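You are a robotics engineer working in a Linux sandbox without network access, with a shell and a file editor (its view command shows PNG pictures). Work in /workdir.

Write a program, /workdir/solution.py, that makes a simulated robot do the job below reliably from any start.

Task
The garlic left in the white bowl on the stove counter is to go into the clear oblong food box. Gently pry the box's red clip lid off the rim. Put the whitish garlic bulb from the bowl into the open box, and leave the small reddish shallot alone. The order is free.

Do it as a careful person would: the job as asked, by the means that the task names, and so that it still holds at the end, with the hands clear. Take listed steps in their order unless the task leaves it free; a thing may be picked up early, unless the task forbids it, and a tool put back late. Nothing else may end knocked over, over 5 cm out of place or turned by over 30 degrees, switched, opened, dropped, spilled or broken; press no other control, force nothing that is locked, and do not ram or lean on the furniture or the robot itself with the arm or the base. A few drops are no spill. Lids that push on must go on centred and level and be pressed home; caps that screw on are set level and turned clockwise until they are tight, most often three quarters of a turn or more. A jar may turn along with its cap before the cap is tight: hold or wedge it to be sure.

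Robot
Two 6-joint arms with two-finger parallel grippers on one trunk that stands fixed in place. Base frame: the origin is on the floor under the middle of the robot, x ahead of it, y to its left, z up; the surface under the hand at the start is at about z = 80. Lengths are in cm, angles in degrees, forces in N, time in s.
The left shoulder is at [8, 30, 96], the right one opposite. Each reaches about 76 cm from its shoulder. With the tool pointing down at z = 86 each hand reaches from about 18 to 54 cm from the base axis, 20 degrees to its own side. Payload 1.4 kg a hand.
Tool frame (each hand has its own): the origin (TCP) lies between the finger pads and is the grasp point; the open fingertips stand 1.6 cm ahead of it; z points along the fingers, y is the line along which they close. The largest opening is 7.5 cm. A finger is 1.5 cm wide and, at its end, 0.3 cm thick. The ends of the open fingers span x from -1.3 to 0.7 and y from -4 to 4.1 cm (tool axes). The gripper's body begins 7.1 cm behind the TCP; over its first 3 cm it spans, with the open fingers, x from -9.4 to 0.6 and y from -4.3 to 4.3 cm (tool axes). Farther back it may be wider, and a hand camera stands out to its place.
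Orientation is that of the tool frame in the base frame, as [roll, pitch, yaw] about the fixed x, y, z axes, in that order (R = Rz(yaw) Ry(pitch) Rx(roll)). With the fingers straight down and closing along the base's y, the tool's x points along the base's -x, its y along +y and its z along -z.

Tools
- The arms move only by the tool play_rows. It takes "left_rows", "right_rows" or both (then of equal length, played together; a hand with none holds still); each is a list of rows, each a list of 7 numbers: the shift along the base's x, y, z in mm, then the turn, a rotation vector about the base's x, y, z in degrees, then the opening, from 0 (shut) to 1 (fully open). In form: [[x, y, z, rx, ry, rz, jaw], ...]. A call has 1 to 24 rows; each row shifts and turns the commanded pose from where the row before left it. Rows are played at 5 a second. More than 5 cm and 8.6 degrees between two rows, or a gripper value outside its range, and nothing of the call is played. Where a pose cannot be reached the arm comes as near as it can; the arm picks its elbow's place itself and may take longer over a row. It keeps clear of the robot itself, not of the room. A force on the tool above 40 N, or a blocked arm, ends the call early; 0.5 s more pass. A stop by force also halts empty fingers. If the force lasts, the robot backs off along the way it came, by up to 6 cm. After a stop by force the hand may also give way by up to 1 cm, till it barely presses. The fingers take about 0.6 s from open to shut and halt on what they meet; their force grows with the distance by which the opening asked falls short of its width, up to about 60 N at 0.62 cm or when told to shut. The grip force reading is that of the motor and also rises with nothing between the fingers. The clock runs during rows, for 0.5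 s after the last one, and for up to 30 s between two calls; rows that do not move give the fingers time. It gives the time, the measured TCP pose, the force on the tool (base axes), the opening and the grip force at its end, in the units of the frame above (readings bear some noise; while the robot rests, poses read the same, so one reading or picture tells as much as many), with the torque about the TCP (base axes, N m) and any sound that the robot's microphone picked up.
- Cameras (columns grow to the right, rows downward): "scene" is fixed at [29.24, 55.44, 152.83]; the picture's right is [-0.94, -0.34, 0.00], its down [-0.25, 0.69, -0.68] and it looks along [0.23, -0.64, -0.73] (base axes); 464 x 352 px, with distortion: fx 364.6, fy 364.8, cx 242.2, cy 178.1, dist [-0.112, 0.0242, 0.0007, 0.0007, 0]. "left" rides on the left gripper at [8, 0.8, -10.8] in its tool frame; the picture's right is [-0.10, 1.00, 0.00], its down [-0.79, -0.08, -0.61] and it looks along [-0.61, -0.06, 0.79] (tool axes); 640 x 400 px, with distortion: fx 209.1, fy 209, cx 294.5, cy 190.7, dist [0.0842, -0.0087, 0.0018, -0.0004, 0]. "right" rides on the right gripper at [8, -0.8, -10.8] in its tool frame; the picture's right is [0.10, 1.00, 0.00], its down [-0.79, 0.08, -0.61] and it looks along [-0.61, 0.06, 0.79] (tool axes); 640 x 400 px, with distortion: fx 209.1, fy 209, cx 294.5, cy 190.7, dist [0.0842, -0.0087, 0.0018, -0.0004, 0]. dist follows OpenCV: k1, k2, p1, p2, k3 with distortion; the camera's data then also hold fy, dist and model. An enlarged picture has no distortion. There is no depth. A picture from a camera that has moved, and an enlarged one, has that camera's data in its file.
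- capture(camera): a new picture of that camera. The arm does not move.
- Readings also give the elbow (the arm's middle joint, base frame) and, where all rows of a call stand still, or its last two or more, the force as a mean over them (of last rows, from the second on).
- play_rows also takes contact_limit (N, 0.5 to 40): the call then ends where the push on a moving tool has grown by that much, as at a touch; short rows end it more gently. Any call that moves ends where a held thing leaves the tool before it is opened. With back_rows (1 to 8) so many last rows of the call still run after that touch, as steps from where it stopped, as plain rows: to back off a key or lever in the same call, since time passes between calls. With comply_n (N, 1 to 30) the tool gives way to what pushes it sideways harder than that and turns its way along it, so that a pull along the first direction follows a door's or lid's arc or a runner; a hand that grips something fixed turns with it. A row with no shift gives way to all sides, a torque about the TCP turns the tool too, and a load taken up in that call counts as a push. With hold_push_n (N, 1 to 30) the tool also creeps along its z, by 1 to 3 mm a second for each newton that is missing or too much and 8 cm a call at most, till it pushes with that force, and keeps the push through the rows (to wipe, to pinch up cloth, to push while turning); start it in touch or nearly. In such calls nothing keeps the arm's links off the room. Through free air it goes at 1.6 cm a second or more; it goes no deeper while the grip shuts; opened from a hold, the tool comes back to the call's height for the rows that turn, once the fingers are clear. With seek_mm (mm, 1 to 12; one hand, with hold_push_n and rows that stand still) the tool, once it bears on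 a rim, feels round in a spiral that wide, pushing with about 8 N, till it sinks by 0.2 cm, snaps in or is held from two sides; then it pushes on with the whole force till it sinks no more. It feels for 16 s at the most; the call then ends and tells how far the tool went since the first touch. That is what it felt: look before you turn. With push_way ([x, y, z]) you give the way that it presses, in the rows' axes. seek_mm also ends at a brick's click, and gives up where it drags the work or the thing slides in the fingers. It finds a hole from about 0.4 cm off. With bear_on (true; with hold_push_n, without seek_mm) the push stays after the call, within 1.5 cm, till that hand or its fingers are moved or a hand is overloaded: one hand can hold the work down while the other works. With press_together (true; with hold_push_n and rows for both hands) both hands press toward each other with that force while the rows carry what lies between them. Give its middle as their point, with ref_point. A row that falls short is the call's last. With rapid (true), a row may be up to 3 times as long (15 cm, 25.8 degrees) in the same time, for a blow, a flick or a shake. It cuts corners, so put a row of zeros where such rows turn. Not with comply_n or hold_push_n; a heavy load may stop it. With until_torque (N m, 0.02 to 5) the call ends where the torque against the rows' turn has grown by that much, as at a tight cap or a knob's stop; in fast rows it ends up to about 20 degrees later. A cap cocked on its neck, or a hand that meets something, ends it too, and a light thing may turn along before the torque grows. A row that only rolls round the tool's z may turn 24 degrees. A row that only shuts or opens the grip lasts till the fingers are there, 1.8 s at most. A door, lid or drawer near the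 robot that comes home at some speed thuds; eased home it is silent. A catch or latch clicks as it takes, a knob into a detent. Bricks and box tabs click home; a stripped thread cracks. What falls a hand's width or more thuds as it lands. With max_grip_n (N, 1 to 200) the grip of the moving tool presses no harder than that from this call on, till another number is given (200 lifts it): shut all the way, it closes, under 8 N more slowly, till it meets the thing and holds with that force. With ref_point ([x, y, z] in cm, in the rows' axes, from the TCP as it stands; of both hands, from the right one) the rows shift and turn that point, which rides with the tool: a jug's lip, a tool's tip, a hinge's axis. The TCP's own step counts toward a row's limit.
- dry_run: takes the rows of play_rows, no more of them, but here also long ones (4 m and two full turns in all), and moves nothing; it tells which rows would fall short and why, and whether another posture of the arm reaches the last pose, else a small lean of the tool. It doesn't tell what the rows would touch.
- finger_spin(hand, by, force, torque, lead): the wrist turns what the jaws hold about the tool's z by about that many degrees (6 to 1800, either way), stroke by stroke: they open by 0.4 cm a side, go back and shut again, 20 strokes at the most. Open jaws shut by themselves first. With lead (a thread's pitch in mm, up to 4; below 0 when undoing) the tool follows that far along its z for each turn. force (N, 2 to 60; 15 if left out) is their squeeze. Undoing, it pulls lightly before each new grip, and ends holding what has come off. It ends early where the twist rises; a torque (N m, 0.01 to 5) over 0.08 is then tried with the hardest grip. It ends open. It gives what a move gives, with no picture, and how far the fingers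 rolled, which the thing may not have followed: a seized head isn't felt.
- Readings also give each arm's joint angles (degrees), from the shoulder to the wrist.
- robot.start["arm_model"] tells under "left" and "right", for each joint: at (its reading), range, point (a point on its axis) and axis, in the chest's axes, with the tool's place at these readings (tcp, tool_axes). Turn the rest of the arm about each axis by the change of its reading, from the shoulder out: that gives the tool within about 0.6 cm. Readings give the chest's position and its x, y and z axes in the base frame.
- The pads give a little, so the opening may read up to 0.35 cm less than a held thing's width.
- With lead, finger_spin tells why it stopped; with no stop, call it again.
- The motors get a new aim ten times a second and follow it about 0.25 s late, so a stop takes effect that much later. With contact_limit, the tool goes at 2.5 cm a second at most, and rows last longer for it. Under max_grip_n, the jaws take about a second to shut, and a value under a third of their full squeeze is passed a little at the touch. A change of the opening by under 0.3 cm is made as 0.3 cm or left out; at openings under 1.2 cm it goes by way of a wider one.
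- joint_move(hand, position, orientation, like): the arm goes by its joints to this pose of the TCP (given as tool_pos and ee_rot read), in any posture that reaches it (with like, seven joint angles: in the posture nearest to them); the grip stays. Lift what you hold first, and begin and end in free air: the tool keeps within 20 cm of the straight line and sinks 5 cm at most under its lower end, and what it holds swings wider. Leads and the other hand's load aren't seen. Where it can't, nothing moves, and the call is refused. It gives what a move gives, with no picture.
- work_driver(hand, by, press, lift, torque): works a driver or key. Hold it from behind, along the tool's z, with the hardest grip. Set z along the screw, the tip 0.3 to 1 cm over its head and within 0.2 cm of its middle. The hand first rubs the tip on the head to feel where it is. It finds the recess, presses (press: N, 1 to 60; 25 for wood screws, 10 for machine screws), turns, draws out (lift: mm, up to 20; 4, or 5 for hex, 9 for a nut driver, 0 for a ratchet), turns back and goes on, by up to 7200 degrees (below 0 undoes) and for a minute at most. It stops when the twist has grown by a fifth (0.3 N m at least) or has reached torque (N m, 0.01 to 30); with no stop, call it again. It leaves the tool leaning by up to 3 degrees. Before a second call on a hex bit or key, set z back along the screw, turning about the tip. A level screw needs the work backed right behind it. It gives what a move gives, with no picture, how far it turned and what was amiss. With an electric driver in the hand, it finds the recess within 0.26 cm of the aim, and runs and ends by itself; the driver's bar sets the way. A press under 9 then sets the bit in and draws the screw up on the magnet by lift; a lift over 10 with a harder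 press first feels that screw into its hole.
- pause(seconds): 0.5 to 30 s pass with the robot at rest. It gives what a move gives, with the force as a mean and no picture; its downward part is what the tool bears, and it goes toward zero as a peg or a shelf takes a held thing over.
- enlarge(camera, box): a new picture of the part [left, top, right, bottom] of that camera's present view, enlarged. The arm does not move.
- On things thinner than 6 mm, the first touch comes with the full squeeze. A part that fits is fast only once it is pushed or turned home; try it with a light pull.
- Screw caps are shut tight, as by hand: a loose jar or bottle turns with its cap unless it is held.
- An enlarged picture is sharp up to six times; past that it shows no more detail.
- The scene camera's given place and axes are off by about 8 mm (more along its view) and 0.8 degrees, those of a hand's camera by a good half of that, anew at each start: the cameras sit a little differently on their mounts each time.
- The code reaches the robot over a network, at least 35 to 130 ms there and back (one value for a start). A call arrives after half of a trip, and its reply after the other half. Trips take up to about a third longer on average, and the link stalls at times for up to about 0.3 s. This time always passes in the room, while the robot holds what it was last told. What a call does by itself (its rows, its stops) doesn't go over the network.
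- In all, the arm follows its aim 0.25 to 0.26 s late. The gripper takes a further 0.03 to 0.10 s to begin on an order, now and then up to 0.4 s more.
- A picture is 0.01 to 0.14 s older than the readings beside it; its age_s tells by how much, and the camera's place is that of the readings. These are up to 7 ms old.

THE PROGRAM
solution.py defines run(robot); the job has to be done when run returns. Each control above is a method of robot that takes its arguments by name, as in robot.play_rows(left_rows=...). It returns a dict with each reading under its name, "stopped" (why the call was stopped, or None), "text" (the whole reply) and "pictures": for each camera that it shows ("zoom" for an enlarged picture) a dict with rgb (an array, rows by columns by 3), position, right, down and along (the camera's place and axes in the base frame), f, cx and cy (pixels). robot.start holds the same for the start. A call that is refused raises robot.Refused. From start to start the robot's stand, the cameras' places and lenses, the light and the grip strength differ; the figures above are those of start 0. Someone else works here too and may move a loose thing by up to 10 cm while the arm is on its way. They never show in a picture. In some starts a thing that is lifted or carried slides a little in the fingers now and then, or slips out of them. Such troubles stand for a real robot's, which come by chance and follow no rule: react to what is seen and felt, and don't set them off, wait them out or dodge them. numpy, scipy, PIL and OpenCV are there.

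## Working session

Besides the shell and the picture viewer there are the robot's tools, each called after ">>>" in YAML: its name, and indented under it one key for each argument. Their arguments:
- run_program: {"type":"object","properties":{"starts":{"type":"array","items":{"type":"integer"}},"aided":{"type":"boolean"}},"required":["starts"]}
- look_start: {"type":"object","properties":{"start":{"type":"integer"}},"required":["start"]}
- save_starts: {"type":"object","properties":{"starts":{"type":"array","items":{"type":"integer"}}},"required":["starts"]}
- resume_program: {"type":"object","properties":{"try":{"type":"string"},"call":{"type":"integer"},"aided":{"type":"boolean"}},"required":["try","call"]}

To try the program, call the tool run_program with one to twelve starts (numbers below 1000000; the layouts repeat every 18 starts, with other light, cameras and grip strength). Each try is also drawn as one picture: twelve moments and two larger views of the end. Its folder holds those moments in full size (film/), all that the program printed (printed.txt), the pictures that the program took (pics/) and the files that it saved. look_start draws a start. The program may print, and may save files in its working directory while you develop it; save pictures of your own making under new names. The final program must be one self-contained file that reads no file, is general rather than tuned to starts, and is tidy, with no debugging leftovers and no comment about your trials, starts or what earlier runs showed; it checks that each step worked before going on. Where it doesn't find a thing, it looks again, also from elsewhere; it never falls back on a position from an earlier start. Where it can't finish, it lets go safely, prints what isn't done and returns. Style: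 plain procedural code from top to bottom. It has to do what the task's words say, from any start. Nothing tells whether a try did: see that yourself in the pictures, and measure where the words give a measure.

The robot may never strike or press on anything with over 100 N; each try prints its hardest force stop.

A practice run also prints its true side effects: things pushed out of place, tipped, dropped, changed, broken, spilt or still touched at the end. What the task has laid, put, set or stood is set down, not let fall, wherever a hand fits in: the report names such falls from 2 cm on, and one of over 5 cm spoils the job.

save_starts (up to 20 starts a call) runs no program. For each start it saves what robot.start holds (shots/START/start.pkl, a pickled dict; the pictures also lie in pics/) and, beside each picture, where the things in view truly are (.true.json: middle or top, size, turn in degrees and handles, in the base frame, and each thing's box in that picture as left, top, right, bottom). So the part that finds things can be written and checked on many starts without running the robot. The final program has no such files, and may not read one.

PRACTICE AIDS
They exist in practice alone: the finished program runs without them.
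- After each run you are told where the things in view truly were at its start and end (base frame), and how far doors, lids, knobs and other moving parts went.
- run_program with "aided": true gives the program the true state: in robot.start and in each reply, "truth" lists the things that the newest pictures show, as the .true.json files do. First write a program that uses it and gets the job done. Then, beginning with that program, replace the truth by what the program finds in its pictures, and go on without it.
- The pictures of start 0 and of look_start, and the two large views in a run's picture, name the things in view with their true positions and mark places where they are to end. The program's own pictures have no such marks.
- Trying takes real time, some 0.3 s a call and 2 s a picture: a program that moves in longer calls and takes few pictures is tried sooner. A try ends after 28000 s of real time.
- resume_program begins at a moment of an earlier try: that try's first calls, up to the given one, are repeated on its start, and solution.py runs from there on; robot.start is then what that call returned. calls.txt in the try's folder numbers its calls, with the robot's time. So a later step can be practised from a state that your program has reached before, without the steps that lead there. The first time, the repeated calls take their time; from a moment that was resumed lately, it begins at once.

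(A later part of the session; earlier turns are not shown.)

>>> run_program:
  starts: [18,19,20,21,22,23]
  aided: true

```text
start 18: the program ran to its end; ended at 95 s after 82 calls; force stops 0; side effects: none; picture: runs/024_start18/film.png
truly, at the start (base frame, cm): food box middle [51.5, -6.0, 83.4], turned -90.0 degrees; garlic bulb middle [68.5, 11.4, 83.5], turned -90.0 degrees; shallot middle [47.5, 30.0, 81.7], turned -90.0 degrees; tomato sauce bottle middle [63.0, 36.2, 91.8], turned -90.0 degrees; food box lid middle [51.5, -6.0, 86.6], turned -90.0 degrees; sugar jar middle [68.0, 25.5, 90.7], turned -90.0 degrees; sugar jar lid middle [68.0, 25.5, 100.5], turned -90.0 degrees; annatto oil bottle middle [71.0, -28.5, 91.8], turned -90.0 degrees; serving bowl middle [68.5, 11.4, 83.6], turned -90.0 degrees; stock powder jar middle [74.0, 40.8, 91.2], turned -90.0 degrees; stock powder jar lid middle [74.0, 40.8, 101.5], turned -90.0 degrees; pan lid middle [71.5, -8.6, 85.6], turned -90.0 degrees; brown plate middle [71.5, -8.6, 81.7], turned -90.0 degrees
truly, at the end (base frame, cm): food box middle [51.1, -5.7, 83.4], turned -88.0 degrees; garlic bulb middle [68.5, 11.4, 83.5], turned -90.0 degrees; shallot middle [47.5, 30.0, 81.7], turned -90.0 degrees; tomato sauce bottle middle [63.0, 36.2, 91.8], turned -90.0 degrees; food box lid middle [49.2, -7.9, 87.1], turned -100.0 degrees; sugar jar lid middle [68.0, 25.5, 100.5], turned -90.0 degrees; sugar jar middle [68.0, 25.5, 90.7], turned -90.0 degrees; annatto oil bottle middle [71.0, -28.5, 91.8], turned -90.0 degrees; stock powder jar lid middle [74.0, 40.8, 101.5], turned -90.0 degrees; stock powder jar middle [74.0, 40.8, 91.2], turned -90.0 degrees; serving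 bowl middle [68.5, 11.4, 83.6], turned -90.0 degrees; pan lid middle [71.5, -8.6, 85.6], turned -90.0 degrees; brown plate middle [71.5, -8.6, 81.7], turned -90.0 degrees
plan ('sight_box', 0.27)
29 pry_lid pop 1.95
39 lay_lid  STOP stopped in row 5 (right hand): the held thing left the tool; the commanded pose is now the measured one
52 reach_lid_end  STOP ['right hand out of reach, approached as far as the arm can: row 4 (row 4: joint 4 at its end (1 is at t
61 reach_lid_end  STOP ['right hand out of reach, approached as far as the arm can: row 3 (row 3: joint 4 at its end (1 is at t
69 reach_lid_end  STOP ['right hand out of reach, approached as far as the arm can: row 4 (row 4: joint 4 at its end (1 is at t
77 reach_lid_end  STOP ['right hand out of reach, approached as far as the arm can: row 4 (row 4: joint 4 at its end (1 is at t
86 reach_lid_end  STOP ['right hand out of reach, approached as far as the arm can: row 4 (row 4: joint 4 at its end (1 is at t
The lid did not come off.
Not done: the box is not open, and the garlic is still in the bowl.
t 95.5 looks 12

start 19: the program ran to its end; ended at 111 s after 81 calls; force stops 0; side effects: none; picture: runs/024_start19/film.png
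truly, at the start (base frame, cm): food box middle [46.5, -11.0, 83.4], turned -90.0 degrees; garlic bulb middle [63.5, 6.4, 83.5], turned -90.0 degrees; shallot middle [42.5, 25.0, 81.7], turned -90.0 degrees; tomato sauce bottle middle [58.0, 31.2, 91.8], turned -90.0 degrees; food box lid middle [46.5, -11.0, 86.6], turned -90.0 degrees; sugar jar middle [63.0, 20.5, 90.7], turned -90.0 degrees; annatto oil bottle middle [66.0, -33.5, 91.8], turned -90.0 degrees; sugar jar lid middle [63.0, 20.5, 100.5], turned -90.0 degrees; stock powder jar middle [69.0, 35.8, 91.2], turned -90.0 degrees; pan lid middle [66.5, -13.6, 85.6], turned -90.0 degrees; brown plate middle [66.5, -13.6, 81.7], turned -90.0 degrees; stock powder jar lid middle [69.0, 35.8, 101.5], turned -90.0 degrees; serving bowl middle [63.5, 6.4, 83.6], turned -90.0 degrees; hob right zone button middle [60.0, 64.0, 86.0], slid to -0.0 (shut 0.0, open 0.2); salt jar middle [81.0, -39.3, 89.9], turned -90.0 degrees; salt jar lid middle [81.0, -39.3, 99.0], turned -90.0 degrees
truly, at the end (base frame, cm): food box middle [46.3, -10.1, 83.4], turned -90.0 degrees; garlic bulb middle [48.2, -10.3, 82.5], turned -93.0 degrees; shallot middle [42.5, 25.0, 81.7], turned -90.0 degrees; food box lid middle [47.0, -32.5, 80.5], turned -117.0 degrees; tomato sauce bottle middle [58.0, 31.2, 91.8], turned -90.0 degrees; sugar jar lid middle [63.0, 20.5, 100.5], turned -90.0 degrees; sugar jar middle [63.0, 20.5, 90.7], turned -90.0 degrees; annatto oil bottle middle [66.0, -33.5, 91.8], turned -90.0 degrees; stock powder jar lid middle [69.0, 35.8, 101.5], turned -90.0 degrees; stock powder jar middle [69.0, 35.8, 91.2], turned -90.0 degrees; pan lid middle [66.5, -13.6, 85.6], turned -90.0 degrees; brown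 plate middle [66.5, -13.6, 81.7], turned -90.0 degrees; serving bowl middle [63.9, 6.3, 83.6], turned -90.0 degrees; salt jar lid middle [81.0, -39.3, 99.0], turned -90.0 degrees
truly, parts that move: hob right zone button slides from 0 (shut) to 2 (open) mm: -0 at the start, -0 to -0 on the way, -0 at the end
plan ('sight_box', 0.24)
23 pry_lid pop 0.4
dropped at B[ 46.3 -10.1  83.4]y-90.0t0 L[ 47.  -32.5  80.5]y-117.0t0 G[50.3  6.4 82. ]
The garlic slipped out of the fingers.
Done: the lid is off and the garlic lies in the box.
t 111.3 looks 18

start 20: the program ran to its end; ended at 121 s after 82 calls; force stops 0; side effects: none; picture: runs/024_start20/film.png
truly, at the start (base frame, cm): food box middle [51.5, -11.0, 83.4], turned -90.0 degrees; garlic bulb middle [68.5, 6.4, 83.5], turned -90.0 degrees; shallot middle [47.5, 25.0, 81.7], turned -90.0 degrees; food box lid middle [51.5, -11.0, 86.6], turned -90.0 degrees; tomato sauce bottle middle [63.0, 31.2, 91.8], turned -90.0 degrees; sugar jar middle [68.0, 20.5, 90.7], turned -90.0 degrees; annatto oil bottle middle [71.0, -33.5, 91.8], turned -90.0 degrees; sugar jar lid middle [68.0, 20.5, 100.5], turned -90.0 degrees; stock powder jar middle [74.0, 35.8, 91.2], turned -90.0 degrees; pan lid middle [71.5, -13.6, 85.6], turned -90.0 degrees; brown plate middle [71.5, -13.6, 81.7], turned -90.0 degrees; stock powder jar lid middle [74.0, 35.8, 101.5], turned -90.0 degrees; serving bowl middle [68.5, 6.4, 83.6], turned -90.0 degrees; hob right zone button middle [65.0, 64.0, 86.0], slid to -0.0 (shut 0.0, open 0.2)
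truly, at the end (base frame, cm): food box middle [50.9, -11.0, 83.4], turned -88.0 degrees; garlic bulb middle [51.2, -11.6, 82.5], turned -112.0 degrees; shallot middle [47.5, 25.0, 81.7], turned -90.0 degrees; food box lid middle [52.2, -32.8, 80.5], turned -116.0 degrees; tomato sauce bottle middle [63.0, 31.2, 91.8], turned -90.0 degrees; sugar jar lid middle [68.0, 20.5, 100.5], turned -90.0 degrees; sugar jar middle [68.0, 20.5, 90.7], turned -90.0 degrees; annatto oil bottle middle [71.0, -33.5, 91.8], turned -90.0 degrees; stock powder jar lid middle [74.0, 35.8, 101.5], turned -90.0 degrees; stock powder jar middle [74.0, 35.8, 91.2], turned -90.0 degrees; pan lid middle [71.5, -13.6, 85.6], turned -90.0 degrees; brown plate middle [71.5, -13.6, 81.7], turned -90.0 degrees; serving bowl middle [68.5, 6.4, 83.6], turned -90.0 degrees
truly, parts that move: hob right zone button slides from 0 (shut) to 2 (open) mm: -0 at the start, -0 to -0 on the way, -0 at the end
plan ('sight_box', 0.49)
26 pry_lid pop 0.38
dropped at B[ 51.2 -10.9  83.4]y-87.0t0 L[ 52.2 -32.8  80.5]y-116.0t0 G[52.2  7.6 82.1]
The garlic slipped out of the fingers.
Done: the lid is off and the garlic lies in the box.
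t 121.1 looks 18

start 21: the program ran to its end; ended at 178 s after 125 calls; force stops 0; side effects: garlic was dropped, not set down; garlic bulb was let fall 12 cm into its place; picture: runs/024_start21/film.png
truly, at the start (base frame, cm): food box middle [51.5, -6.0, 83.4], turned -90.0 degrees; garlic bulb middle [68.5, 11.4, 83.5], turned -90.0 degrees; shallot middle [47.5, 30.0, 81.7], turned -90.0 degrees; tomato sauce bottle middle [63.0, 36.2, 91.8], turned -90.0 degrees; food box lid middle [51.5, -6.0, 86.6], turned -90.0 degrees; sugar jar middle [68.0, 25.5, 90.7], turned -90.0 degrees; sugar jar lid middle [68.0, 25.5, 100.5], turned -90.0 degrees; annatto oil bottle middle [71.0, -28.5, 91.8], turned -90.0 degrees; serving bowl middle [68.5, 11.4, 83.6], turned -90.0 degrees; stock powder jar middle [74.0, 40.8, 91.2], turned -90.0 degrees; pan lid middle [71.5, -8.6, 85.6], turned -90.0 degrees; brown plate middle [71.5, -8.6, 81.7], turned -90.0 degrees
truly, at the end (base frame, cm): food box middle [51.2, -6.7, 83.4], turned -91.0 degrees; garlic bulb middle [58.4, 3.7, 82.0], turned -107.0 degrees; shallot middle [47.5, 30.0, 81.7], turned -90.0 degrees; food box lid middle [53.5, -27.0, 80.5], turned -116.0 degrees; tomato sauce bottle middle [63.0, 36.2, 91.8], turned -90.0 degrees; sugar jar lid middle [68.0, 25.5, 100.5], turned -90.0 degrees; sugar jar middle [68.0, 25.5, 90.7], turned -90.0 degrees; annatto oil bottle middle [71.0, -28.5, 91.8], turned -90.0 degrees; stock powder jar lid middle [74.0, 40.8, 101.5], turned -90.0 degrees; stock powder jar middle [74.0, 40.8, 91.2], turned -90.0 degrees; serving bowl middle [68.5, 11.4, 83.6], turned -90.0 degrees; pan lid middle [71.5, -8.6, 85.6], turned -90.0 degrees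; brown plate middle [71.5, -8.6, 81.7], turned -90.0 degrees
plan ('sight_box', 0.59)
26 pry_lid pop 0.39
69 sight_box thud 5.97
dropped at B[51.4 -5.9 83.4]y-90.0t0 L[ 53.5 -27.   80.5]y-116.0t0 G[58.2  6.  82. ]
The garlic slipped out of the fingers.
Not done: the lid is off, but the garlic is not seen in the box.
t 178.1 looks 30

start 22: the program ran to its end; ended at 96 s after 69 calls; force stops 0; side effects: garlic was dropped, not set down; garlic bulb was let fall 9 cm into its place; picture: runs/024_start22/film.png
truly, at the start (base frame, cm): food box middle [46.5, -11.0, 83.4], turned -90.0 degrees; garlic bulb middle [63.5, 6.4, 83.5], turned -90.0 degrees; shallot middle [42.5, 25.0, 81.7], turned -90.0 degrees; tomato sauce bottle middle [58.0, 31.2, 91.8], turned -90.0 degrees; food box lid middle [46.5, -11.0, 86.6], turned -90.0 degrees; sugar jar middle [63.0, 20.5, 90.7], turned -90.0 degrees; annatto oil bottle middle [66.0, -33.5, 91.8], turned -90.0 degrees; sugar jar lid middle [63.0, 20.5, 100.5], turned -90.0 degrees; stock powder jar middle [69.0, 35.8, 91.2], turned -90.0 degrees; pan lid middle [66.5, -13.6, 85.6], turned -90.0 degrees; brown plate middle [66.5, -13.6, 81.7], turned -90.0 degrees; stock powder jar lid middle [69.0, 35.8, 101.5], turned -90.0 degrees; serving bowl middle [63.5, 6.4, 83.6], turned -90.0 degrees; hob right zone button middle [60.0, 64.0, 86.0], slid to -0.0 (shut 0.0, open 0.2); salt jar middle [81.0, -39.3, 89.9], turned -90.0 degrees; cooking wine bottle middle [83.0, 36.5, 92.3], turned -90.0 degrees
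truly, at the end (base frame, cm): food box middle [46.2, -9.6, 83.4], turned -88.0 degrees; garlic bulb middle [43.3, -0.1, 82.1], turned -122.0 degrees; shallot middle [42.5, 25.0, 81.7], turned -90.0 degrees; food box lid middle [45.3, -31.5, 80.5], turned -106.0 degrees; tomato sauce bottle middle [58.0, 31.2, 91.8], turned -90.0 degrees; sugar jar lid middle [63.0, 20.5, 100.5], turned -90.0 degrees; sugar jar middle [63.0, 20.5, 90.7], turned -90.0 degrees; annatto oil bottle middle [66.0, -33.5, 91.8], turned -90.0 degrees; stock powder jar lid middle [69.0, 35.8, 101.5], turned -90.0 degrees; stock powder jar middle [69.0, 35.8, 91.2], turned -90.0 degrees; pan lid middle [66.5, -13.6, 85.6], turned -90.0 degrees; brown plate middle [66.5, -13.6, 81.7], turned -90.0 degrees; serving bowl middle [63.5, 6.4, 83.6], turned -90.0 degrees; salt jar lid middle [81.0, -39.3, 99.0], turned -90.0 degrees
truly, parts that move: hob right zone button slides from 0 (shut) to 2 (open) mm: -0 at the start, -0 to -0 on the way, -0 at the end
plan ('set_garlic_down', 0.21)
25 pry_lid pop 0.41
40 lay_lid  STOP stopped in row 13 (right hand): the held thing left the tool; the commanded pose is now the measured one
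66 grip_garlic  STOP stopped in row 7 (left hand): the held thing left the tool; the commanded pose is now the measured one
87 set_garlic_down thud 5.98
dropped at B[46.2 -9.6 83.4]y-88.0t0 L[ 45.3 -31.5  80.5]y-106.0t0 G[43.3 -0.1 82.1]
The garlic slipped out of the fingers.
Done: the lid is off and the garlic lies in the box.
t 95.8 looks 15

start 23: the program ran to its end; ended at 150 s after 108 calls; force stops 0; side effects: none; picture: runs/024_start23/film.png
truly, at the start (base frame, cm): food box middle [51.5, -11.0, 83.4], turned -90.0 degrees; garlic bulb middle [68.5, 6.4, 83.5], turned -90.0 degrees; shallot middle [47.5, 25.0, 81.7], turned -90.0 degrees; food box lid middle [51.5, -11.0, 86.6], turned -90.0 degrees; tomato sauce bottle middle [63.0, 31.2, 91.8], turned -90.0 degrees; sugar jar middle [68.0, 20.5, 90.7], turned -90.0 degrees; annatto oil bottle middle [71.0, -33.5, 91.8], turned -90.0 degrees; sugar jar lid middle [68.0, 20.5, 100.5], turned -90.0 degrees; stock powder jar middle [74.0, 35.8, 91.2], turned -90.0 degrees; pan lid middle [71.5, -13.6, 85.6], turned -90.0 degrees; brown plate middle [71.5, -13.6, 81.7], turned -90.0 degrees; stock powder jar lid middle [74.0, 35.8, 101.5], turned -90.0 degrees; serving bowl middle [68.5, 6.4, 83.6], turned -90.0 degrees; hob right zone button middle [65.0, 64.0, 86.0], slid to -0.0 (shut 0.0, open 0.2)
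truly, at the end (base frame, cm): food box middle [50.9, -10.2, 83.4], turned -86.0 degrees; garlic bulb middle [51.6, -10.8, 82.5], turned -123.0 degrees; shallot middle [47.5, 25.0, 81.7], turned -90.0 degrees; food box lid middle [51.7, -31.8, 80.5], turned -107.0 degrees; tomato sauce bottle middle [63.0, 31.2, 91.8], turned -90.0 degrees; sugar jar lid middle [68.0, 20.5, 100.5], turned -90.0 degrees; sugar jar middle [68.0, 20.5, 90.7], turned -90.0 degrees; annatto oil bottle middle [71.0, -33.5, 91.8], turned -90.0 degrees; stock powder jar lid middle [74.0, 35.8, 101.5], turned -90.0 degrees; stock powder jar middle [74.0, 35.8, 91.2], turned -90.0 degrees; pan lid middle [71.5, -13.6, 85.6], turned -90.0 degrees; brown plate middle [71.5, -13.6, 81.7], turned -90.0 degrees; serving bowl middle [69.1, 6.1, 83.6], turned -86.0 degrees
truly, parts that move: hob right zone button slides from 0 (shut) to 2 (open) mm: -0 at the start, -0 to -0 on the way, -0 at the end
plan ('sight_box', 0.16)
26 pry_lid pop 1.01
dropped at B[ 51.1 -10.   83.4]y-86.0t0 L[ 51.7 -31.8  80.5]y-107.0t0 G[71.1  5.5 83.5]
The garlic slipped out of the fingers.
Done: the lid is off and the garlic lies in the box.
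t 150.1 looks 26
```

```bash
cd /workdir; echo 18; sed -n '/lay_lid/,$p' runs/024_start18/log.txt | sed 's/ G\[[^]]*\]//; s/ F\[[^]]*\]//g' | cut -c1-190 | head -20; echo 21; grep -v -E "park|sight_bowl l|look " runs/024_start21/log.txt | sed -n '/grip_garlic/,$p' | sed 's/ B\[[^G]*G/ G/; s/ F\[[^]]*\]//g' | cut -c1-130 | head -60
```

```text
18
37.1 lay_lid r[ 51.1 -15.5  89.2] o0.83  B[51.1 -5.7 83.4]y-88.0t0 L[51.  -5.6 90.1]y-87.0t4 
39.2 lay_lid r[ 50.9 -18.1  94.5] o0.0  B[51.1 -5.7 83.4]y-88.0t0 L[49.2 -7.9 87.1]y-100.0t6  STOP stopped in row 5 (right hand): the held thing left the tool; the commanded pose is now the 
40.6 let_go_of_lid r[ 50.9 -18.1  94.5] o2.2  B[51.1 -5.7 83.4]y-88.0t0 L[49.2 -7.9 87.1]y-100.0t6 
41.9 let_go_of_lid r[ 49.8 -21.8  95.2] o2.2  B[51.1 -5.7 83.4]y-88.0t0 L[49.2 -7.9 87.1]y-100.0t6 
45.2 inspect_box r[47.7 -8.8 99.1] o2.2  B[51.1 -5.7 83.4]y-88.0t0 L[49.2 -7.9 87.1]y-100.0t6 
look 6inspect_box right
  find food box None [0.3, 0.4, 0.48, 0.12, 0.0]
  find food box lid [-0.9 -1.4  1.2 -9.5 -3.7  2.5  0.1] [1.0]
49.0 open_box l[45.9  4.8 95.6] o0.0 r[ 41.5 -21.2  96.3] o0.0  B[51.1 -5.7 83.4]y-88.0t0 L[49.2 -7.9 87.1]y-100.0t6 
49.8 sight_lid r[ 41.5 -21.2  96.2] o0.0  B[51.1 -5.7 83.4]y-88.0t0 L[49.2 -7.9 87.1]y-100.0t6 
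look 7sight_lid right
  find food box lid [-0.7 -1.3 -1.1 -9.7 -3.6  3.2  0.2] [1.0]
50.9 pinch_lid r[ 41.5 -21.1  96.2] o3.79  B[51.1 -5.7 83.4]y-88.0t0 L[49.2 -7.9 87.1]y-100.0t6 
52.4 reach_lid_end r[ 43.9 -20.6  90.2] o3.79  B[51.1 -5.7 83.4]y-88.0t0 L[49.2 -7.9 87.1]y-100.0t6  STOP ['right hand out of reach, approached as far as the arm can: row 4 (row 4: joint 4 a
53.8 let_go_of_lid r[ 43.8 -20.6  90. ] o2.2  B[51.1 -5.7 83.4]y-88.0t0 L[49.2 -7.9 87.1]y-100.0t6 
55.1 let_go_of_lid r[ 40.9 -23.   89.8] o2.2  B[51.1 -5.7 83.4]y-88.0t0 L[49.2 -7.9 87.1]y-100.0t6 
56.1 let_go_of_lid r[ 40.8 -23.1  92.6] o2.2  B[51.1 -5.7 83.4]y-88.0t0 L[49.2 -7.9 87.1]y-100.0t6 
57.3 open_box l[46.1  4.8 93.6] o0.0 r[ 41.  -21.1  92.7] o0.0  B[51.1 -5.7 83.4]y-88.0t0 L[49.2 -7.9 87.1]y-100.0t6 
58.1 sight_lid r[ 41.  -21.1  92.7] o0.0  B[51.1 -5.7 83.4]y-88.0t0 L[49.2 -7.9 87.1]y-100.0t6 
look 8sight_lid right
21
58.0 grip_garlic l[64.5 11.3 95.9] o6.36  G[68.5 11.4 83.5] 
  fit serving bowl [-0.1 -1.   3.2 -0.8  3.   4.8 -0.4] d [ 0.2  0.3 -0.6] 0.98
61.1 grip_garlic l[68.6  9.9 87.2] o6.36  G[68.5 11.4 83.5] 
64.1 grip_garlic l[68.7 10.1 86.7] o4.05  G[68.2 10.7 83.5] 
66.1 grip_garlic l[64.5 11.3 94.3] o4.08  G[63.8 12.  91.2] 
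68.0 sight_box l[53.3  8.8 95.3] o4.08  G[55.2  9.  95. ] 
69.4 sight_box l[53.4  8.7 95.4] o5.97 thud G[58.2  6.  82. ] 
71.0 sight_box l[53.2  8.7 95.2] o0.0  G[58.2  6.  82. ] 
75.8 inspect_box r[ 45.8  -8.8 103. ] o2.22  G[58.2  6.  82. ] 
  find food box [-0.7 -0.1  1.4 -0.9 -2.8  4.4  0. ] [0.96]
  garlic [-7.8 -7.8] from centre [-0.3  4.2] 0.05
  find serving bowl [-1.4 -1.   3.   0.3  2.8  3.8 -0. ] [1.0]
  find serving bowl None [1.0, 1.0, 1.0, 1.0, 1.0]
86.8 survey r[ 43.1 -26.2 101. ] o2.22  G[58.2  6.  82. ] 
  find serving bowl [-0.6 -1.1  0.9 -2.3 -0.2  4.7 -0.2] [0.33, 0.87, 0.87, 0.86, 0.56]
  find serving bowl [-1.7 -1.1  2.5  0.3  2.8  4.7 -0.2] [0.97]
  find serving bowl [-0.3 -1.3  3.9 -1.2  3.5  6.3 -0.2] [0.99]
  garlic [12.7  2.3] from centre [ 2.7 -1.8] 0.01
94.9 search_counter l[ 47.9   7.9 105.6] o0.0  G[58.2  6.  82. ] 
  garlic [-3.1 -0.7] from centre [0.6 1.3] 1.02
96.1 search_counter l[ 49.4   8.2 100.8] o0.0  G[58.2  6.  82. ] 
  garlic [-4.   0.2] from centre [-0.9  0.9] 1.05
  find food box [-0.9 -1.4  2.   0.7  1.5  3.4 -0. ] [0.82, 0.82, 0.44, 0.33, 0.82]
98.0 grip_garlic l[50.5  8.  95.9] o6.33  G[58.2  6.  82. ] 
101.0 grip_garlic l[54.1  6.3 85.7] o6.33  G[58.2  6.  82. ] 
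105.6 grip_garlic l[54.4  6.1 85.6] o0.09  G[58.2  6.  82. ] 
107.2 grip_garlic l[54.4  6.1 85.7] o6.33  G[58.2  6.  82. ] 
109.4 grip_garlic l[50.6  8.  94.7] o6.33  G[58.2  6.  82. ] 
  find serving bowl [-1.4 -0.9  3.   0.2  2.9  3.7 -0.2] [1.0]
  find serving bowl [-0.2 -1.   3.6  0.6  3.5  5.9 -0.2] [1.0]
  garlic [9.8 1.7] from centre [-0.3 -2.7] 0.01
115.8 search_counter l[ 47.5   7.2 105.1] o0.0  G[58.2  6.  82. ] 
  garlic [-2.5 -1.2] from centre [1.3 1.3] 1.02
117.0 search_counter l[ 49.9   7.5 100.2] o0.0  G[58.2  6.  82. ] 
  garlic [-2.8 -0.3] from centre [-0.3  0.9] 1.09
  find food box [-0.6 -1.4  2.2  0.4  2.5  3.7 -0.2] [0.83, 0.83, 0.39, 0.28, 0.82]
118.8 grip_garlic l[51.8  7.4 96.4] o6.39  G[58.2  6.  82. ] 
119.7 grip_garlic l[51.7  7.5 95.1] o6.39  G[58.2  6.  82. ] 
122.5 grip_garlic l[55.2  5.8 85.1] o6.39  G[58.2  6.  82. ] 
127.1 grip_garlic l[55.3  5.7 85.1] o0.0  G[58.6  5.6 82. ] 
128.7 grip_garlic l[55.4  5.7 85.1] o6.39  G[58.6  5.6 82. ] 
130.9 grip_garlic l[51.7  7.4 94.5] o6.39  G[58.6  5.6 82. ] 
  find serving bowl [-1.4 -0.8  2.9  1.5  3.   3.8 -0.2] [1.0]
  find serving bowl [-0.3 -1.1  3.8 -0.2  3.5  5.9 -0.2] [1.0]
  garlic [9.6 6.2] from centre [0.  1.5] 0.02
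137.3 search_counter l[ 46.    8.2 104.2] o0.0  G[58.6  5.6 82. ] 
  garlic [-3.4 -0.8] from centre [0.6 1.3] 1.05
138.6 search_counter l[ 49.    7.6 100.8] o0.0  G[58.6  5.6 82. ] 
  garlic [-2.8 -0.5] from centre [0.6 0.3] 1.04
  find food box [-0.5 -1.4  2.3  0.3  2.7  3.9 -0.2] [0.82, 0.82, 0.45, 0.32, 0.39]
140.8 grip_garlic l[52.2  7.5 96. ] o6.42  G[58.6  5.6 82. ] 
141.6 grip_garlic l[52.6  7.6 96. ] o6.42  G[58.6  5.6 82. ] 
144.7 grip_garlic l[55.9  5.6 85.2] o6.42  G[58.6  5.6 82. ] 
149.5 grip_garlic l[56.1  5.5 85.1] o0.0  G[58.8  4.3 82. ] 
151.1 grip_garlic l[56.1  5.4 85. ] o6.42  G[58.8  4.3 82. ] 
153.3 grip_garlic l[52.4  7.6 94.8] o6.42  G[58.8  4.3 82. ] 
  find serving bowl [-1.4 -0.7  2.9  1.9  3.   3.8 -0.2] [0.99]
  find serving bowl [-0.2 -1.1  4.  -1.   3.5  6.3 -0.2] [1.0, 1.0]
  garlic [9.5 6.9] from centre [0.  0.9] 0.01
159.7 search_counter l[ 46.    8.2 104.5] o0.0  G[58.8  4.3 82. ] 
```

```bash
cd /workdir; echo 23; grep -v -E "park|sight_bowl l" runs/024_start23/log.txt | sed -n '/look 11/,$p' | sed 's/ B\[[^G]*G/ G/; s/ F\[[^]]*\]//g' | cut -c1-130 | head -52; echo 22; grep -E "lay_lid|let_go" runs/024_start22/log.txt | sed 's/ G\[[^]]*\]//; s/ F\[[^]]*\]//g' | cut -c1-130; grep -A3 -E "grip_garlic.*STOP" runs/024_start22/log.txt | cut -c1-200
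```

```text
23
22
32.3 lay_lid r[ 47.4 -19.2  89.2] o0.92  B[46.2 -9.4 83.4]y-88.0t0 L[46.1 -9.4 91. ]y-88.0t8 
33.9 lay_lid r[ 47.2 -22.2  95. ] o1.04  B[46.2 -9.4 83.4]y-88.0t0 L[ 45.9 -13.2  90.6]y-86.0t29 
36.4 lay_lid r[ 42.8 -40.4  94.9] o0.85  B[46.2 -9.4 83.4]y-88.0t0 L[ 44.5 -32.1  90.2]y-104.0t28 
40.4 lay_lid r[ 43.  -40.7  82.2] o0.0  B[46.2 -9.4 83.4]y-88.0t0 L[ 45.3 -31.5  80.5]y-106.0t0  STOP stopped in row 13 (right han
41.7 let_go_of_lid r[ 43.2 -40.5  83. ] o2.18  B[46.2 -9.4 83.4]y-88.0t0 L[ 45.3 -31.5  80.5]y-106.0t0 
43.3 let_go_of_lid r[ 40.8 -43.4  83.8] o2.2  B[46.2 -9.4 83.4]y-88.0t0 L[ 45.3 -31.5  80.5]y-106.0t0 
44.7 let_go_of_lid r[ 40.6 -43.3  92.3] o2.2  B[46.2 -9.4 83.4]y-88.0t0 L[ 45.3 -31.5  80.5]y-106.0t0 
66.0 grip_garlic l[59.   8.1 91.2] o2.02 F[ 2.1 -0.9  0.7]  B[46.2 -9.4 83.4]y-88.0t0 L[ 45.3 -31.5  80.5]y-106.0t0 G[61.7  7.3 83.5]  STOP stopped in row 7 (left hand): the held thing left the tool; 
66.8 sight_bowl l[59.   8.1 91.2] o1.11 F[ 1.2 -1.  -0.3]  B[46.2 -9.4 83.4]y-88.0t0 L[ 45.3 -31.5  80.5]y-106.0t0 G[61.7  7.3 83.5] 
68.8 sight_bowl l[ 44.2  14.2 102. ] o0.0 F[ 4.3 -1.5  2.8]  B[46.2 -9.4 83.4]y-88.0t0 L[ 45.3 -31.5  80.5]y-106.0t0 G[61.7  7.3 83.5] 
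look 10sight_bowl left
```

```bash
cd /workdir && cat dev/mk.sh && wc -l dev/src/* && cat dev/src/a_head.py dev/src/b_arms.py
```

```text
#!/bin/bash
cd /workdir/dev/src; cat a_head.py b_arms.py c_vision.py d_steps.py "$@" > /workdir/solution.py; python -m pyflakes /workdir/solution.py 2>/dev/null; python -c "import ast;ast.parse(open('/workdir/solution.py').read())"
   82 dev/src/a_head.py
  129 dev/src/b_arms.py
  176 dev/src/c_vision.py
  382 dev/src/d_steps.py
   15 dev/src/drop.py
   53 dev/src/shim.py
  837 total
"""Pry the red clip lid off the food box, then set the garlic bulb from the bowl down in the box.

The right hand pinches the lid's lip at one end of the box. The left hand presses its shut
fingertips against the wall under the lip at the other end and spreads them till the lid pops.

Lengths are in cm, angles in degrees, forces in N. A "place" is what one hand's camera tells of a
thing: [x, y, height of the counter, yaw, lean about x, y, z]. The lean is the small turn by which
that hand's true axes differ from its readings.
"""
from types import SimpleNamespace

import cv2
import numpy as np
from scipy.ndimage import map_coordinates
from scipy.optimize import least_squares
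from scipy.spatial.transform import Rotation

COUNTER = 80.0
FULL_OPENING = 7.5
TIP_AHEAD = 1.6
CAMERA_MOUNT = np.array([8.0, 0.0, -10.8])
DRIVEN_JOINTS = [0, 1, 3, 4, 5, 6]
JOINT_STIFFNESS = np.array([80.0, 80.0, 80.0, 40.0, 10.0, 10.0])  # N m per radian
UP = np.array([0.0, 0.0, 1.0])
SIDE = {'left': 1, 'right': -1}
LOOKOUTS = (('right', 44, -26), ('left', 48, 16), ('right', 50, -8), ('left', 44, 0))
ATTEMPTS = 6

# Outlines of the things, level by level: length, width, corner radius, height over the counter.
LID = ((16.35, 11.35, 3.05, 6.17), (16.35, 11.35, 3.05, 6.9), (16.05, 11.05, 2.9, 7.1))
BOX = ((15.55, 10.4, 2.75, 6.7), (14.6, 10.0, 2.8, 0.1))
BOWL = ((16.6, 16.6, 8.3, 7.2), (16.6, 16.6, 8.3, 6.9), (12.6, 12.6, 6.3, 3.6), (6.6, 6.6, 3.3, 0.0))
GARLIC = ((2.8, 2.8, 1.4, 0.7), (4.1, 4.1, 2.05, 1.9), (2.8, 2.8, 1.4, 3.3))
GARLIC_RADIUS = 2.1
BOWL_FLOOR = 1.4
BOX_FLOOR = 0.4
CARRY_HEIGHT = 12.0

# Points on the outside of the hand, opened for the garlic, and on its camera (tool axes).
OPEN_HAND = np.array([(0.7, side * (3.5 + back / 3), TIP_AHEAD - back) for side in (-1, 1) for back in range(0, 10, 2)]
                     + [(4.0, 0.0, -10.8), (9.5, 0.0, -10.8)])

state = SimpleNamespace()


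# ---------------------------------------------------------------- geometry

def turn(vector):
    return Rotation.from_rotvec(np.array(vector, float), degrees=True).as_matrix()


def turn_between(start, end):
    return Rotation.from_matrix(end @ start.T).as_rotvec(degrees=True)


def heading(azimuth):
    return turn(UP * azimuth)[:, 0]


def hand_axes(azimuth, dip, roll=0):
    """Tool axes with the fingers pointing along the azimuth, dipped below the level."""
    return turn(UP * azimuth) @ turn([0, 90 + dip, 0]) @ turn(UP * roll)


def point_at(place, offset):
    """The point at an offset given in the thing's own axes."""
    return place[:3] + turn(UP * place[3]) @ np.array(offset, float)


def axes_at(place, azimuth, dip, roll=0):
    """The axes to command so that the hand truly stands so against the thing."""
    return turn(place[4:]).T @ hand_axes(place[3] + azimuth, dip, roll)


def place_at(x, y):
    return np.array([x, y, COUNTER, 0, 0, 0, 0], float)


def apart(a, b):
    return np.linalg.norm(a[:2] - b[:2])


# ---------------------------------------------------------------- arms

def measured(hand):
    axes = Rotation.from_euler('xyz', state.reply[hand + '_ee_rot'], degrees=True).as_matrix()
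    return np.array(state.reply[hand + '_tool_pos'], float), axes


def opening(hand):
    return state.reply[hand + '_opening']


def forward(hand, angles):
    """The TCP, the tool axes and the Jacobian (metres, radians) at these angles of the driven joints."""
    start = state.robot.start
    model = start['arm_model'][hand]
    rotation, shift = np.array(start['chest axes']).T, np.array(start['chest position'])
    axes, points = [], []
    for joint, angle in zip(DRIVEN_JOINTS, angles):
        axis, point = np.array(model['axis'][joint]), np.array(model['point'][joint])
        axes.append(rotation @ axis)
        points.append(rotation @ point + shift)
        step = turn(axis * (angle - model['at'][joint]))
        shift = shift + rotation @ (point - step @ point)
        rotation = rotation @ step
    tcp = rotation @ model['tcp'] + shift
    jacobian = np.hstack([np.cross(axes, (tcp - points) / 100), axes]).T
    return tcp, rotation @ np.array(model['tool_axes']).T, jacobian


def inverse(hand, position, axes):
    """The joint angles that come nearest to a pose, and by how much they miss it."""
    low, high = np.array(state.robot.start['arm_model'][hand]['range'])[DRIVEN_JOINTS].T
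    now = np.array(state.reply[hand + '_joint angles'])[DRIVEN_JOINTS]

    def misfit(angles):
        tcp, tool, _ = forward(hand, angles)
        return np.r_[tcp - position, 0.3 * turn_between(axes, tool)]

    solved = least_squares(misfit, np.clip(now, low + 0.1, high - 0.1), bounds=(low, high), max_nfev=30)
    return solved.x, np.linalg.norm(solved.fun)


def bearing(hand, point):
    """The direction of a point from the shoulder."""
    x, y = point[:2] - state.robot.start['arm_model'][hand]['point'][0][:2]
    return np.degrees(np.arctan2(y, x))


def within_reach(hand, position, axes):
    return inverse(hand, position + 1.2 * heading(bearing(hand, position)), axes)[1] < 0.15


def steepest(hand, position, azimuth, most, place):
    """The axes with the greatest dip, up to the most, that reach the position; the place tells the hand's lean."""
    for dip in range(most, 24, -2):
        axes = turn(place[4:]).T @ hand_axes(azimuth, dip)
        if within_reach(hand, position, axes):
            break
    return axes


def pushing(hand, position, axes, force):
    """The pose to command so that the soft joints hold this pose while the fingertips push with the force."""
    angles, _ = inverse(hand, position, axes)
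    wrench = np.r_[force, np.cross(axes[:, 2] * TIP_AHEAD / 100, force)]
    torques = forward(hand, angles)[2].T @ wrench
    return forward(hand, angles + np.degrees(torques / JOINT_STIFFNESS))[:2]


def play(rows, options):
    try:
        state.reply = state.robot.play_rows(**rows, **options)
    except state.robot.Refused as refusal:
        print('A move was refused:', refusal)
        return False
    state.popped = state.popped or 'pop' in str(state.reply.get('heard'))
    return not state.reply['stopped'] and 'out of reach' not in state.reply['text']


def move(goals, step=3.0, swing=7.0, hold=0, **options):
    """Moves the hands straight to {hand: (position, axes, jaw)}; None keeps a value. True if it ran to its end."""
    targets, count = {}, 1
    for hand, goal in goals.items():
        before = state.command[hand]
        position, axes, jaw = (old if new is None else new for old, new in zip(before, goal))
        shift, twist = position - before[0], turn_between(before[1], axes)
        count = max(count, int(np.ceil(max(np.linalg.norm(shift) / step, np.linalg.norm(twist) / swing))))
        targets[hand] = (np.array(position, float), axes, float(jaw)), np.r_[shift * 10, twist]
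    rows = {hand: [(way / count).tolist() + [goal[2]]] * count + [[0.0] * 6 + [goal[2]]] * hold
            for hand, (goal, way) in targets.items()}
    for first in range(0, count + hold, 24):
        if not play({hand + '_rows': rows[hand][first:first + 24] for hand in rows}, options):
            for hand, (goal, _) in targets.items():
                state.command[hand] = (*measured(hand), goal[2])
            return False
    for hand, (goal, _) in targets.items():
        state.command[hand] = goal
    return True


def go(hand, position=None, axes=None, jaw=None, **options):
    return move({hand: (position, axes, jaw)}, **options)


def nudge(hand, shift, axes=None, jaw=None, **options):
    return go(hand, state.command[hand][0] + shift, axes, jaw, **options)


def advance(hand, position, axes=None, **options):
    """A short move that carries over the present gap between command and tool."""
    return nudge(hand, position - measured(hand)[0], axes, step=1.0, **options)


def settle(hand, position, axes, jaw=None):
    """Goes to a pose and makes up for where the soft joints come to rest."""
    if not go(hand, position, axes, jaw):
        return False
    reached, tool = measured(hand)
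    if np.linalg.norm(position - reached) < 0.25:
        return True
    return nudge(hand, 0.9 * (position - reached), turn(0.7 * turn_between(tool, axes)) @ axes)


def rise(hand, height):
    """Straight up to at least this height over the counter."""
    missing = COUNTER + height - state.command[hand][0][2]
    return missing < 0.5 or nudge(hand, UP * missing)
```

```bash
cd /workdir && cat dev/src/c_vision.py
```

```text
# ---------------------------------------------------------------- pictures

def look(hand):
    reply = state.robot.capture(camera=hand)
    view = dict(reply['pictures'][hand])
    view['pivot'] = measured(hand)[0]
    view['opening'] = opening(hand)
    return view


def log_colours(view, blur):
    return np.moveaxis(np.log(cv2.GaussianBlur(view['rgb'].astype(float), (0, 0), blur) + 12), -1, 0)


def without_gripper(view, image):
    rows, columns = np.indices(image.shape)
    below_tips = (rows - view['cy']) / view['f'] + 0.16
    aside = np.abs(columns - view['cx']) / view['f']
    hidden = (below_tips > 0) & (aside < 0.06 + view['opening'] / 26 + 0.6 * below_tips)
    return np.where(hidden, np.nan, image)


def redness(view):
    red, green, blue = np.moveaxis(view['rgb'].astype(float), -1, 0)
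    return without_gripper(view, np.clip((red - (green + blue) / 2) / 150, 0, 1.3))


def paleness(view):
    """High on white china and clear plastic, near zero on the brownish counter."""
    red, green, blue = log_colours(view, 0.7)
    pale = np.clip(((green + blue) / 2 - red) * 5, -1.5, 1.5) + green * 0.8
    return without_gripper(view, np.clip(pale - np.median(pale[:len(pale) // 5]), -0.4, 1.5))


def pinkness(view):
    """High on the garlic's light, faintly pink skin; low on neutral or dim things and on red ones like the shallot."""
    red, green, blue = log_colours(view, 1.2)
    pink, light = red + blue - 2 * green, green - np.median(green[:len(green) // 5])
    pink = np.clip(np.minimum((pink - np.median(pink)) * 10, light * 3 + 0.3), -0.5, 1.2)
    reddish = red - green - np.median(red - green) > 0.25
    return without_gripper(view, np.where(reddish, -0.5, pink))


def outline_points(shape, per_corner=9):
    points = []
    for length, width, radius, height in shape:
        for quarter, (side_x, side_y) in enumerate(((1, 1), (-1, 1), (-1, -1), (1, -1))):
            for angle in np.radians(np.linspace(0, 90, per_corner) + 90 * quarter):
                points.append([side_x * (width / 2 - radius) + radius * np.cos(angle),
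                               side_y * (length / 2 - radius) + radius * np.sin(angle), height])
    return np.array(points)


def placed(points, places):
    """The points of a thing at each of the places."""
    yaw = np.radians(places[..., 3:4])
    x, y, z = points.T
    turned = [np.cos(yaw) * x - np.sin(yaw) * y, np.sin(yaw) * x + np.cos(yaw) * y, z + 0 * yaw]
    return np.stack(turned, -1) + places[..., None, :3]


def project(view, points, lean):
    """Undistorted pixels from the picture's centre."""
    seen = (points - view['pivot']) @ turn(lean) + view['pivot'] - view['position']
    seen = seen @ np.array([view['right'], view['down'], view['along']]).T
    return seen[..., :2] / np.maximum(seen[..., 2:], 1.0) * view['f']


def sample(view, image, flat):
    """The image's values at undistorted pixels; NaN outside it."""
    x, y = flat[..., 0] / view['f'], flat[..., 1] / view['f']
    k1, k2, p1, p2 = view['dist'][:4]
    square = np.minimum(x * x + y * y, 4)
    scale = 1 + k1 * square + k2 * square ** 2
    column = view['cx'] + view['f'] * (x * scale + 2 * p1 * x * y + p2 * (square + 2 * x * x))
    row = view['cy'] + view['fy'] * (y * scale + p1 * (square + 2 * y * y) + 2 * p2 * x * y)
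    return map_coordinates(image, [row, column], order=1, cval=np.nan)


def search(view, image, shape, near, radius, step, yaws=(0,)):
    """Places round a guess, best first, by how much the image within the outline exceeds that round it."""
    line = np.arange(-(radius // step), radius // step + 1) * step
    shifts = [(x, y, 0, yaw, 0, 0, 0) for x in line for y in line for yaw in yaws if np.hypot(x, y) <= radius]
    places = near + np.array(shifts)
    flat = project(view, placed(outline_points(shape, 4), places), near[4:]).astype(np.float32)
    angles = np.linspace(0, 2 * np.pi, 16, endpoint=False)
    farthest = np.argmax(flat @ np.array([np.cos(angles), np.sin(angles)], np.float32), axis=1)
    corners = np.take_along_axis(flat, farthest[..., None], axis=1)
    sides = np.roll(corners, 1, axis=1) - corners
    rim = np.concatenate([corners + sides * part for part in (0.17, 0.5, 0.83)], axis=1)
    weights = np.tile(np.linalg.norm(sides, axis=2), 3)
    weights /= weights.sum(axis=1, keepdims=True)
    middle = (rim * weights[..., None]).sum(axis=1, keepdims=True)
    core, inner, outer = (sample(view, image, middle + (rim - middle) * scale) for scale in (0.4, 0.8, 1.3))
    contrast = (core + inner) / 2 - outer
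    weights *= np.isfinite(contrast)
    weights /= np.maximum(weights.sum(axis=1, keepdims=True), 0.7)
    contrast = np.nan_to_num(contrast)
    mean = (contrast * weights).sum(axis=1)
    scores = mean - 0.5 * np.sqrt(((contrast - mean[:, None]) ** 2 * weights).sum(axis=1))
    order = np.argsort(-scores)
    return places[order], scores[order]


def fit(view, image, shape, guess, spread, reaches):
    """Pulls the thing's silhouette onto the image's edges. Gives the place and the share that lies on an edge."""
    points, spread, place = outline_points(shape), np.array(spread, float), guess
    for reach in reaches:
        flat = project(view, placed(points, place), place[4:])
        hull = cv2.convexHull(flat.astype(np.float32), returnPoints=False)[:, 0]
        sides = flat[np.roll(hull, -1)] - flat[hull]
        lengths = np.linalg.norm(sides, axis=1)
        stations = (np.arange(120) + 0.5) / 120 * lengths.sum()
        side = np.searchsorted(np.cumsum(lengths), stations)
        left_over = ((np.cumsum(lengths)[side] - stations) / lengths[side])[:, None]
        outward = sides[side, ::-1] * [1, -1] / lengths[side, None]

        def silhouette(candidate):
            corners = project(view, placed(points, candidate), candidate[4:])
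            return corners[hull[side]] * left_over + corners[np.roll(hull, -1)[side]] * (1 - left_over)

        now = silhouette(place)
        offsets = np.arange(-reach - 2, reach + 2.01, 0.5)
        across = sample(view, image, now[:, None] + outward[:, None] * offsets[:, None])
        drop = (across[:, :-8] + across[:, 2:-6] - across[:, 6:-2] - across[:, 8:]) / 2
        drop += (across[:, 3:-5] - across[:, 5:-3]) / 4
        offsets = offsets[4:-4]
        visible = np.isfinite(drop[:, len(offsets) // 2])
        drop = np.nan_to_num(drop)
        best = np.argmax(drop * (1 - 0.5 * (offsets / reach) ** 2), axis=1)
        sharp = visible & (drop[np.arange(len(best)), best] > 0.17)
        if sharp.sum() < 15:
            return place, 0.0
        edge = now + outward * offsets[best, None]

        def gaps(candidate):
            return ((silhouette(candidate) - edge) * outward).sum(axis=1)[sharp]

        def misfit(candidate):
            gap = gaps(candidate) / max(0.7, reach / 4)
            return np.r_[0.7 * np.sign(gap) * np.sqrt(np.log1p(gap ** 2)), (candidate - guess) / spread]

        place = least_squares(misfit, place, x_scale=spread, max_nfev=15).x
    return place, (np.abs(gaps(place)) < 1.5).sum() / max(visible.sum(), 70)


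def find(view, image, shape, near, radius, least, yaws=(0,)):
    """The thing's place within the radius round a guess, or None where no outline fits well enough."""
    places, _ = search(view, image, shape, near, radius, 1.5, yaws)
    guesses = [near]
    while len(places) and len(guesses) < 5:
        guesses.append(places[0])
        places = places[np.linalg.norm(places[:, :2] - places[0, :2], axis=1) > 3]
    best, best_share = None, least
    for guess in guesses:
        place, share = fit(view, image, shape, guess, (4, 4, 1, 8, 3, 3, 1), (20, 12, 8, 5, 3, 3))
        if share > best_share and abs(place[2] - COUNTER) < 4 and np.linalg.norm(place[4:]) < 12:
            best, best_share = place, share
        if best_share > 0.9:
            break
    return best


def look_at(hand, point, height, most=84, azimuth=None):
    """Takes a picture of a point from this height over it, as steeply as the arm can reach."""
    azimuth = bearing(hand, point) if azimuth is None else azimuth
    for dip in range(most, 30, -3):
        axes, sight = hand_axes(azimuth, dip), hand_axes(azimuth, dip - 12)[:, 2]
        mount = axes @ CAMERA_MOUNT
        position = point + sight * (height + mount[2]) / sight[2] - mount
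        if within_reach(hand, position, axes):
            break
    go(hand, position, axes)
    return look(hand)
```

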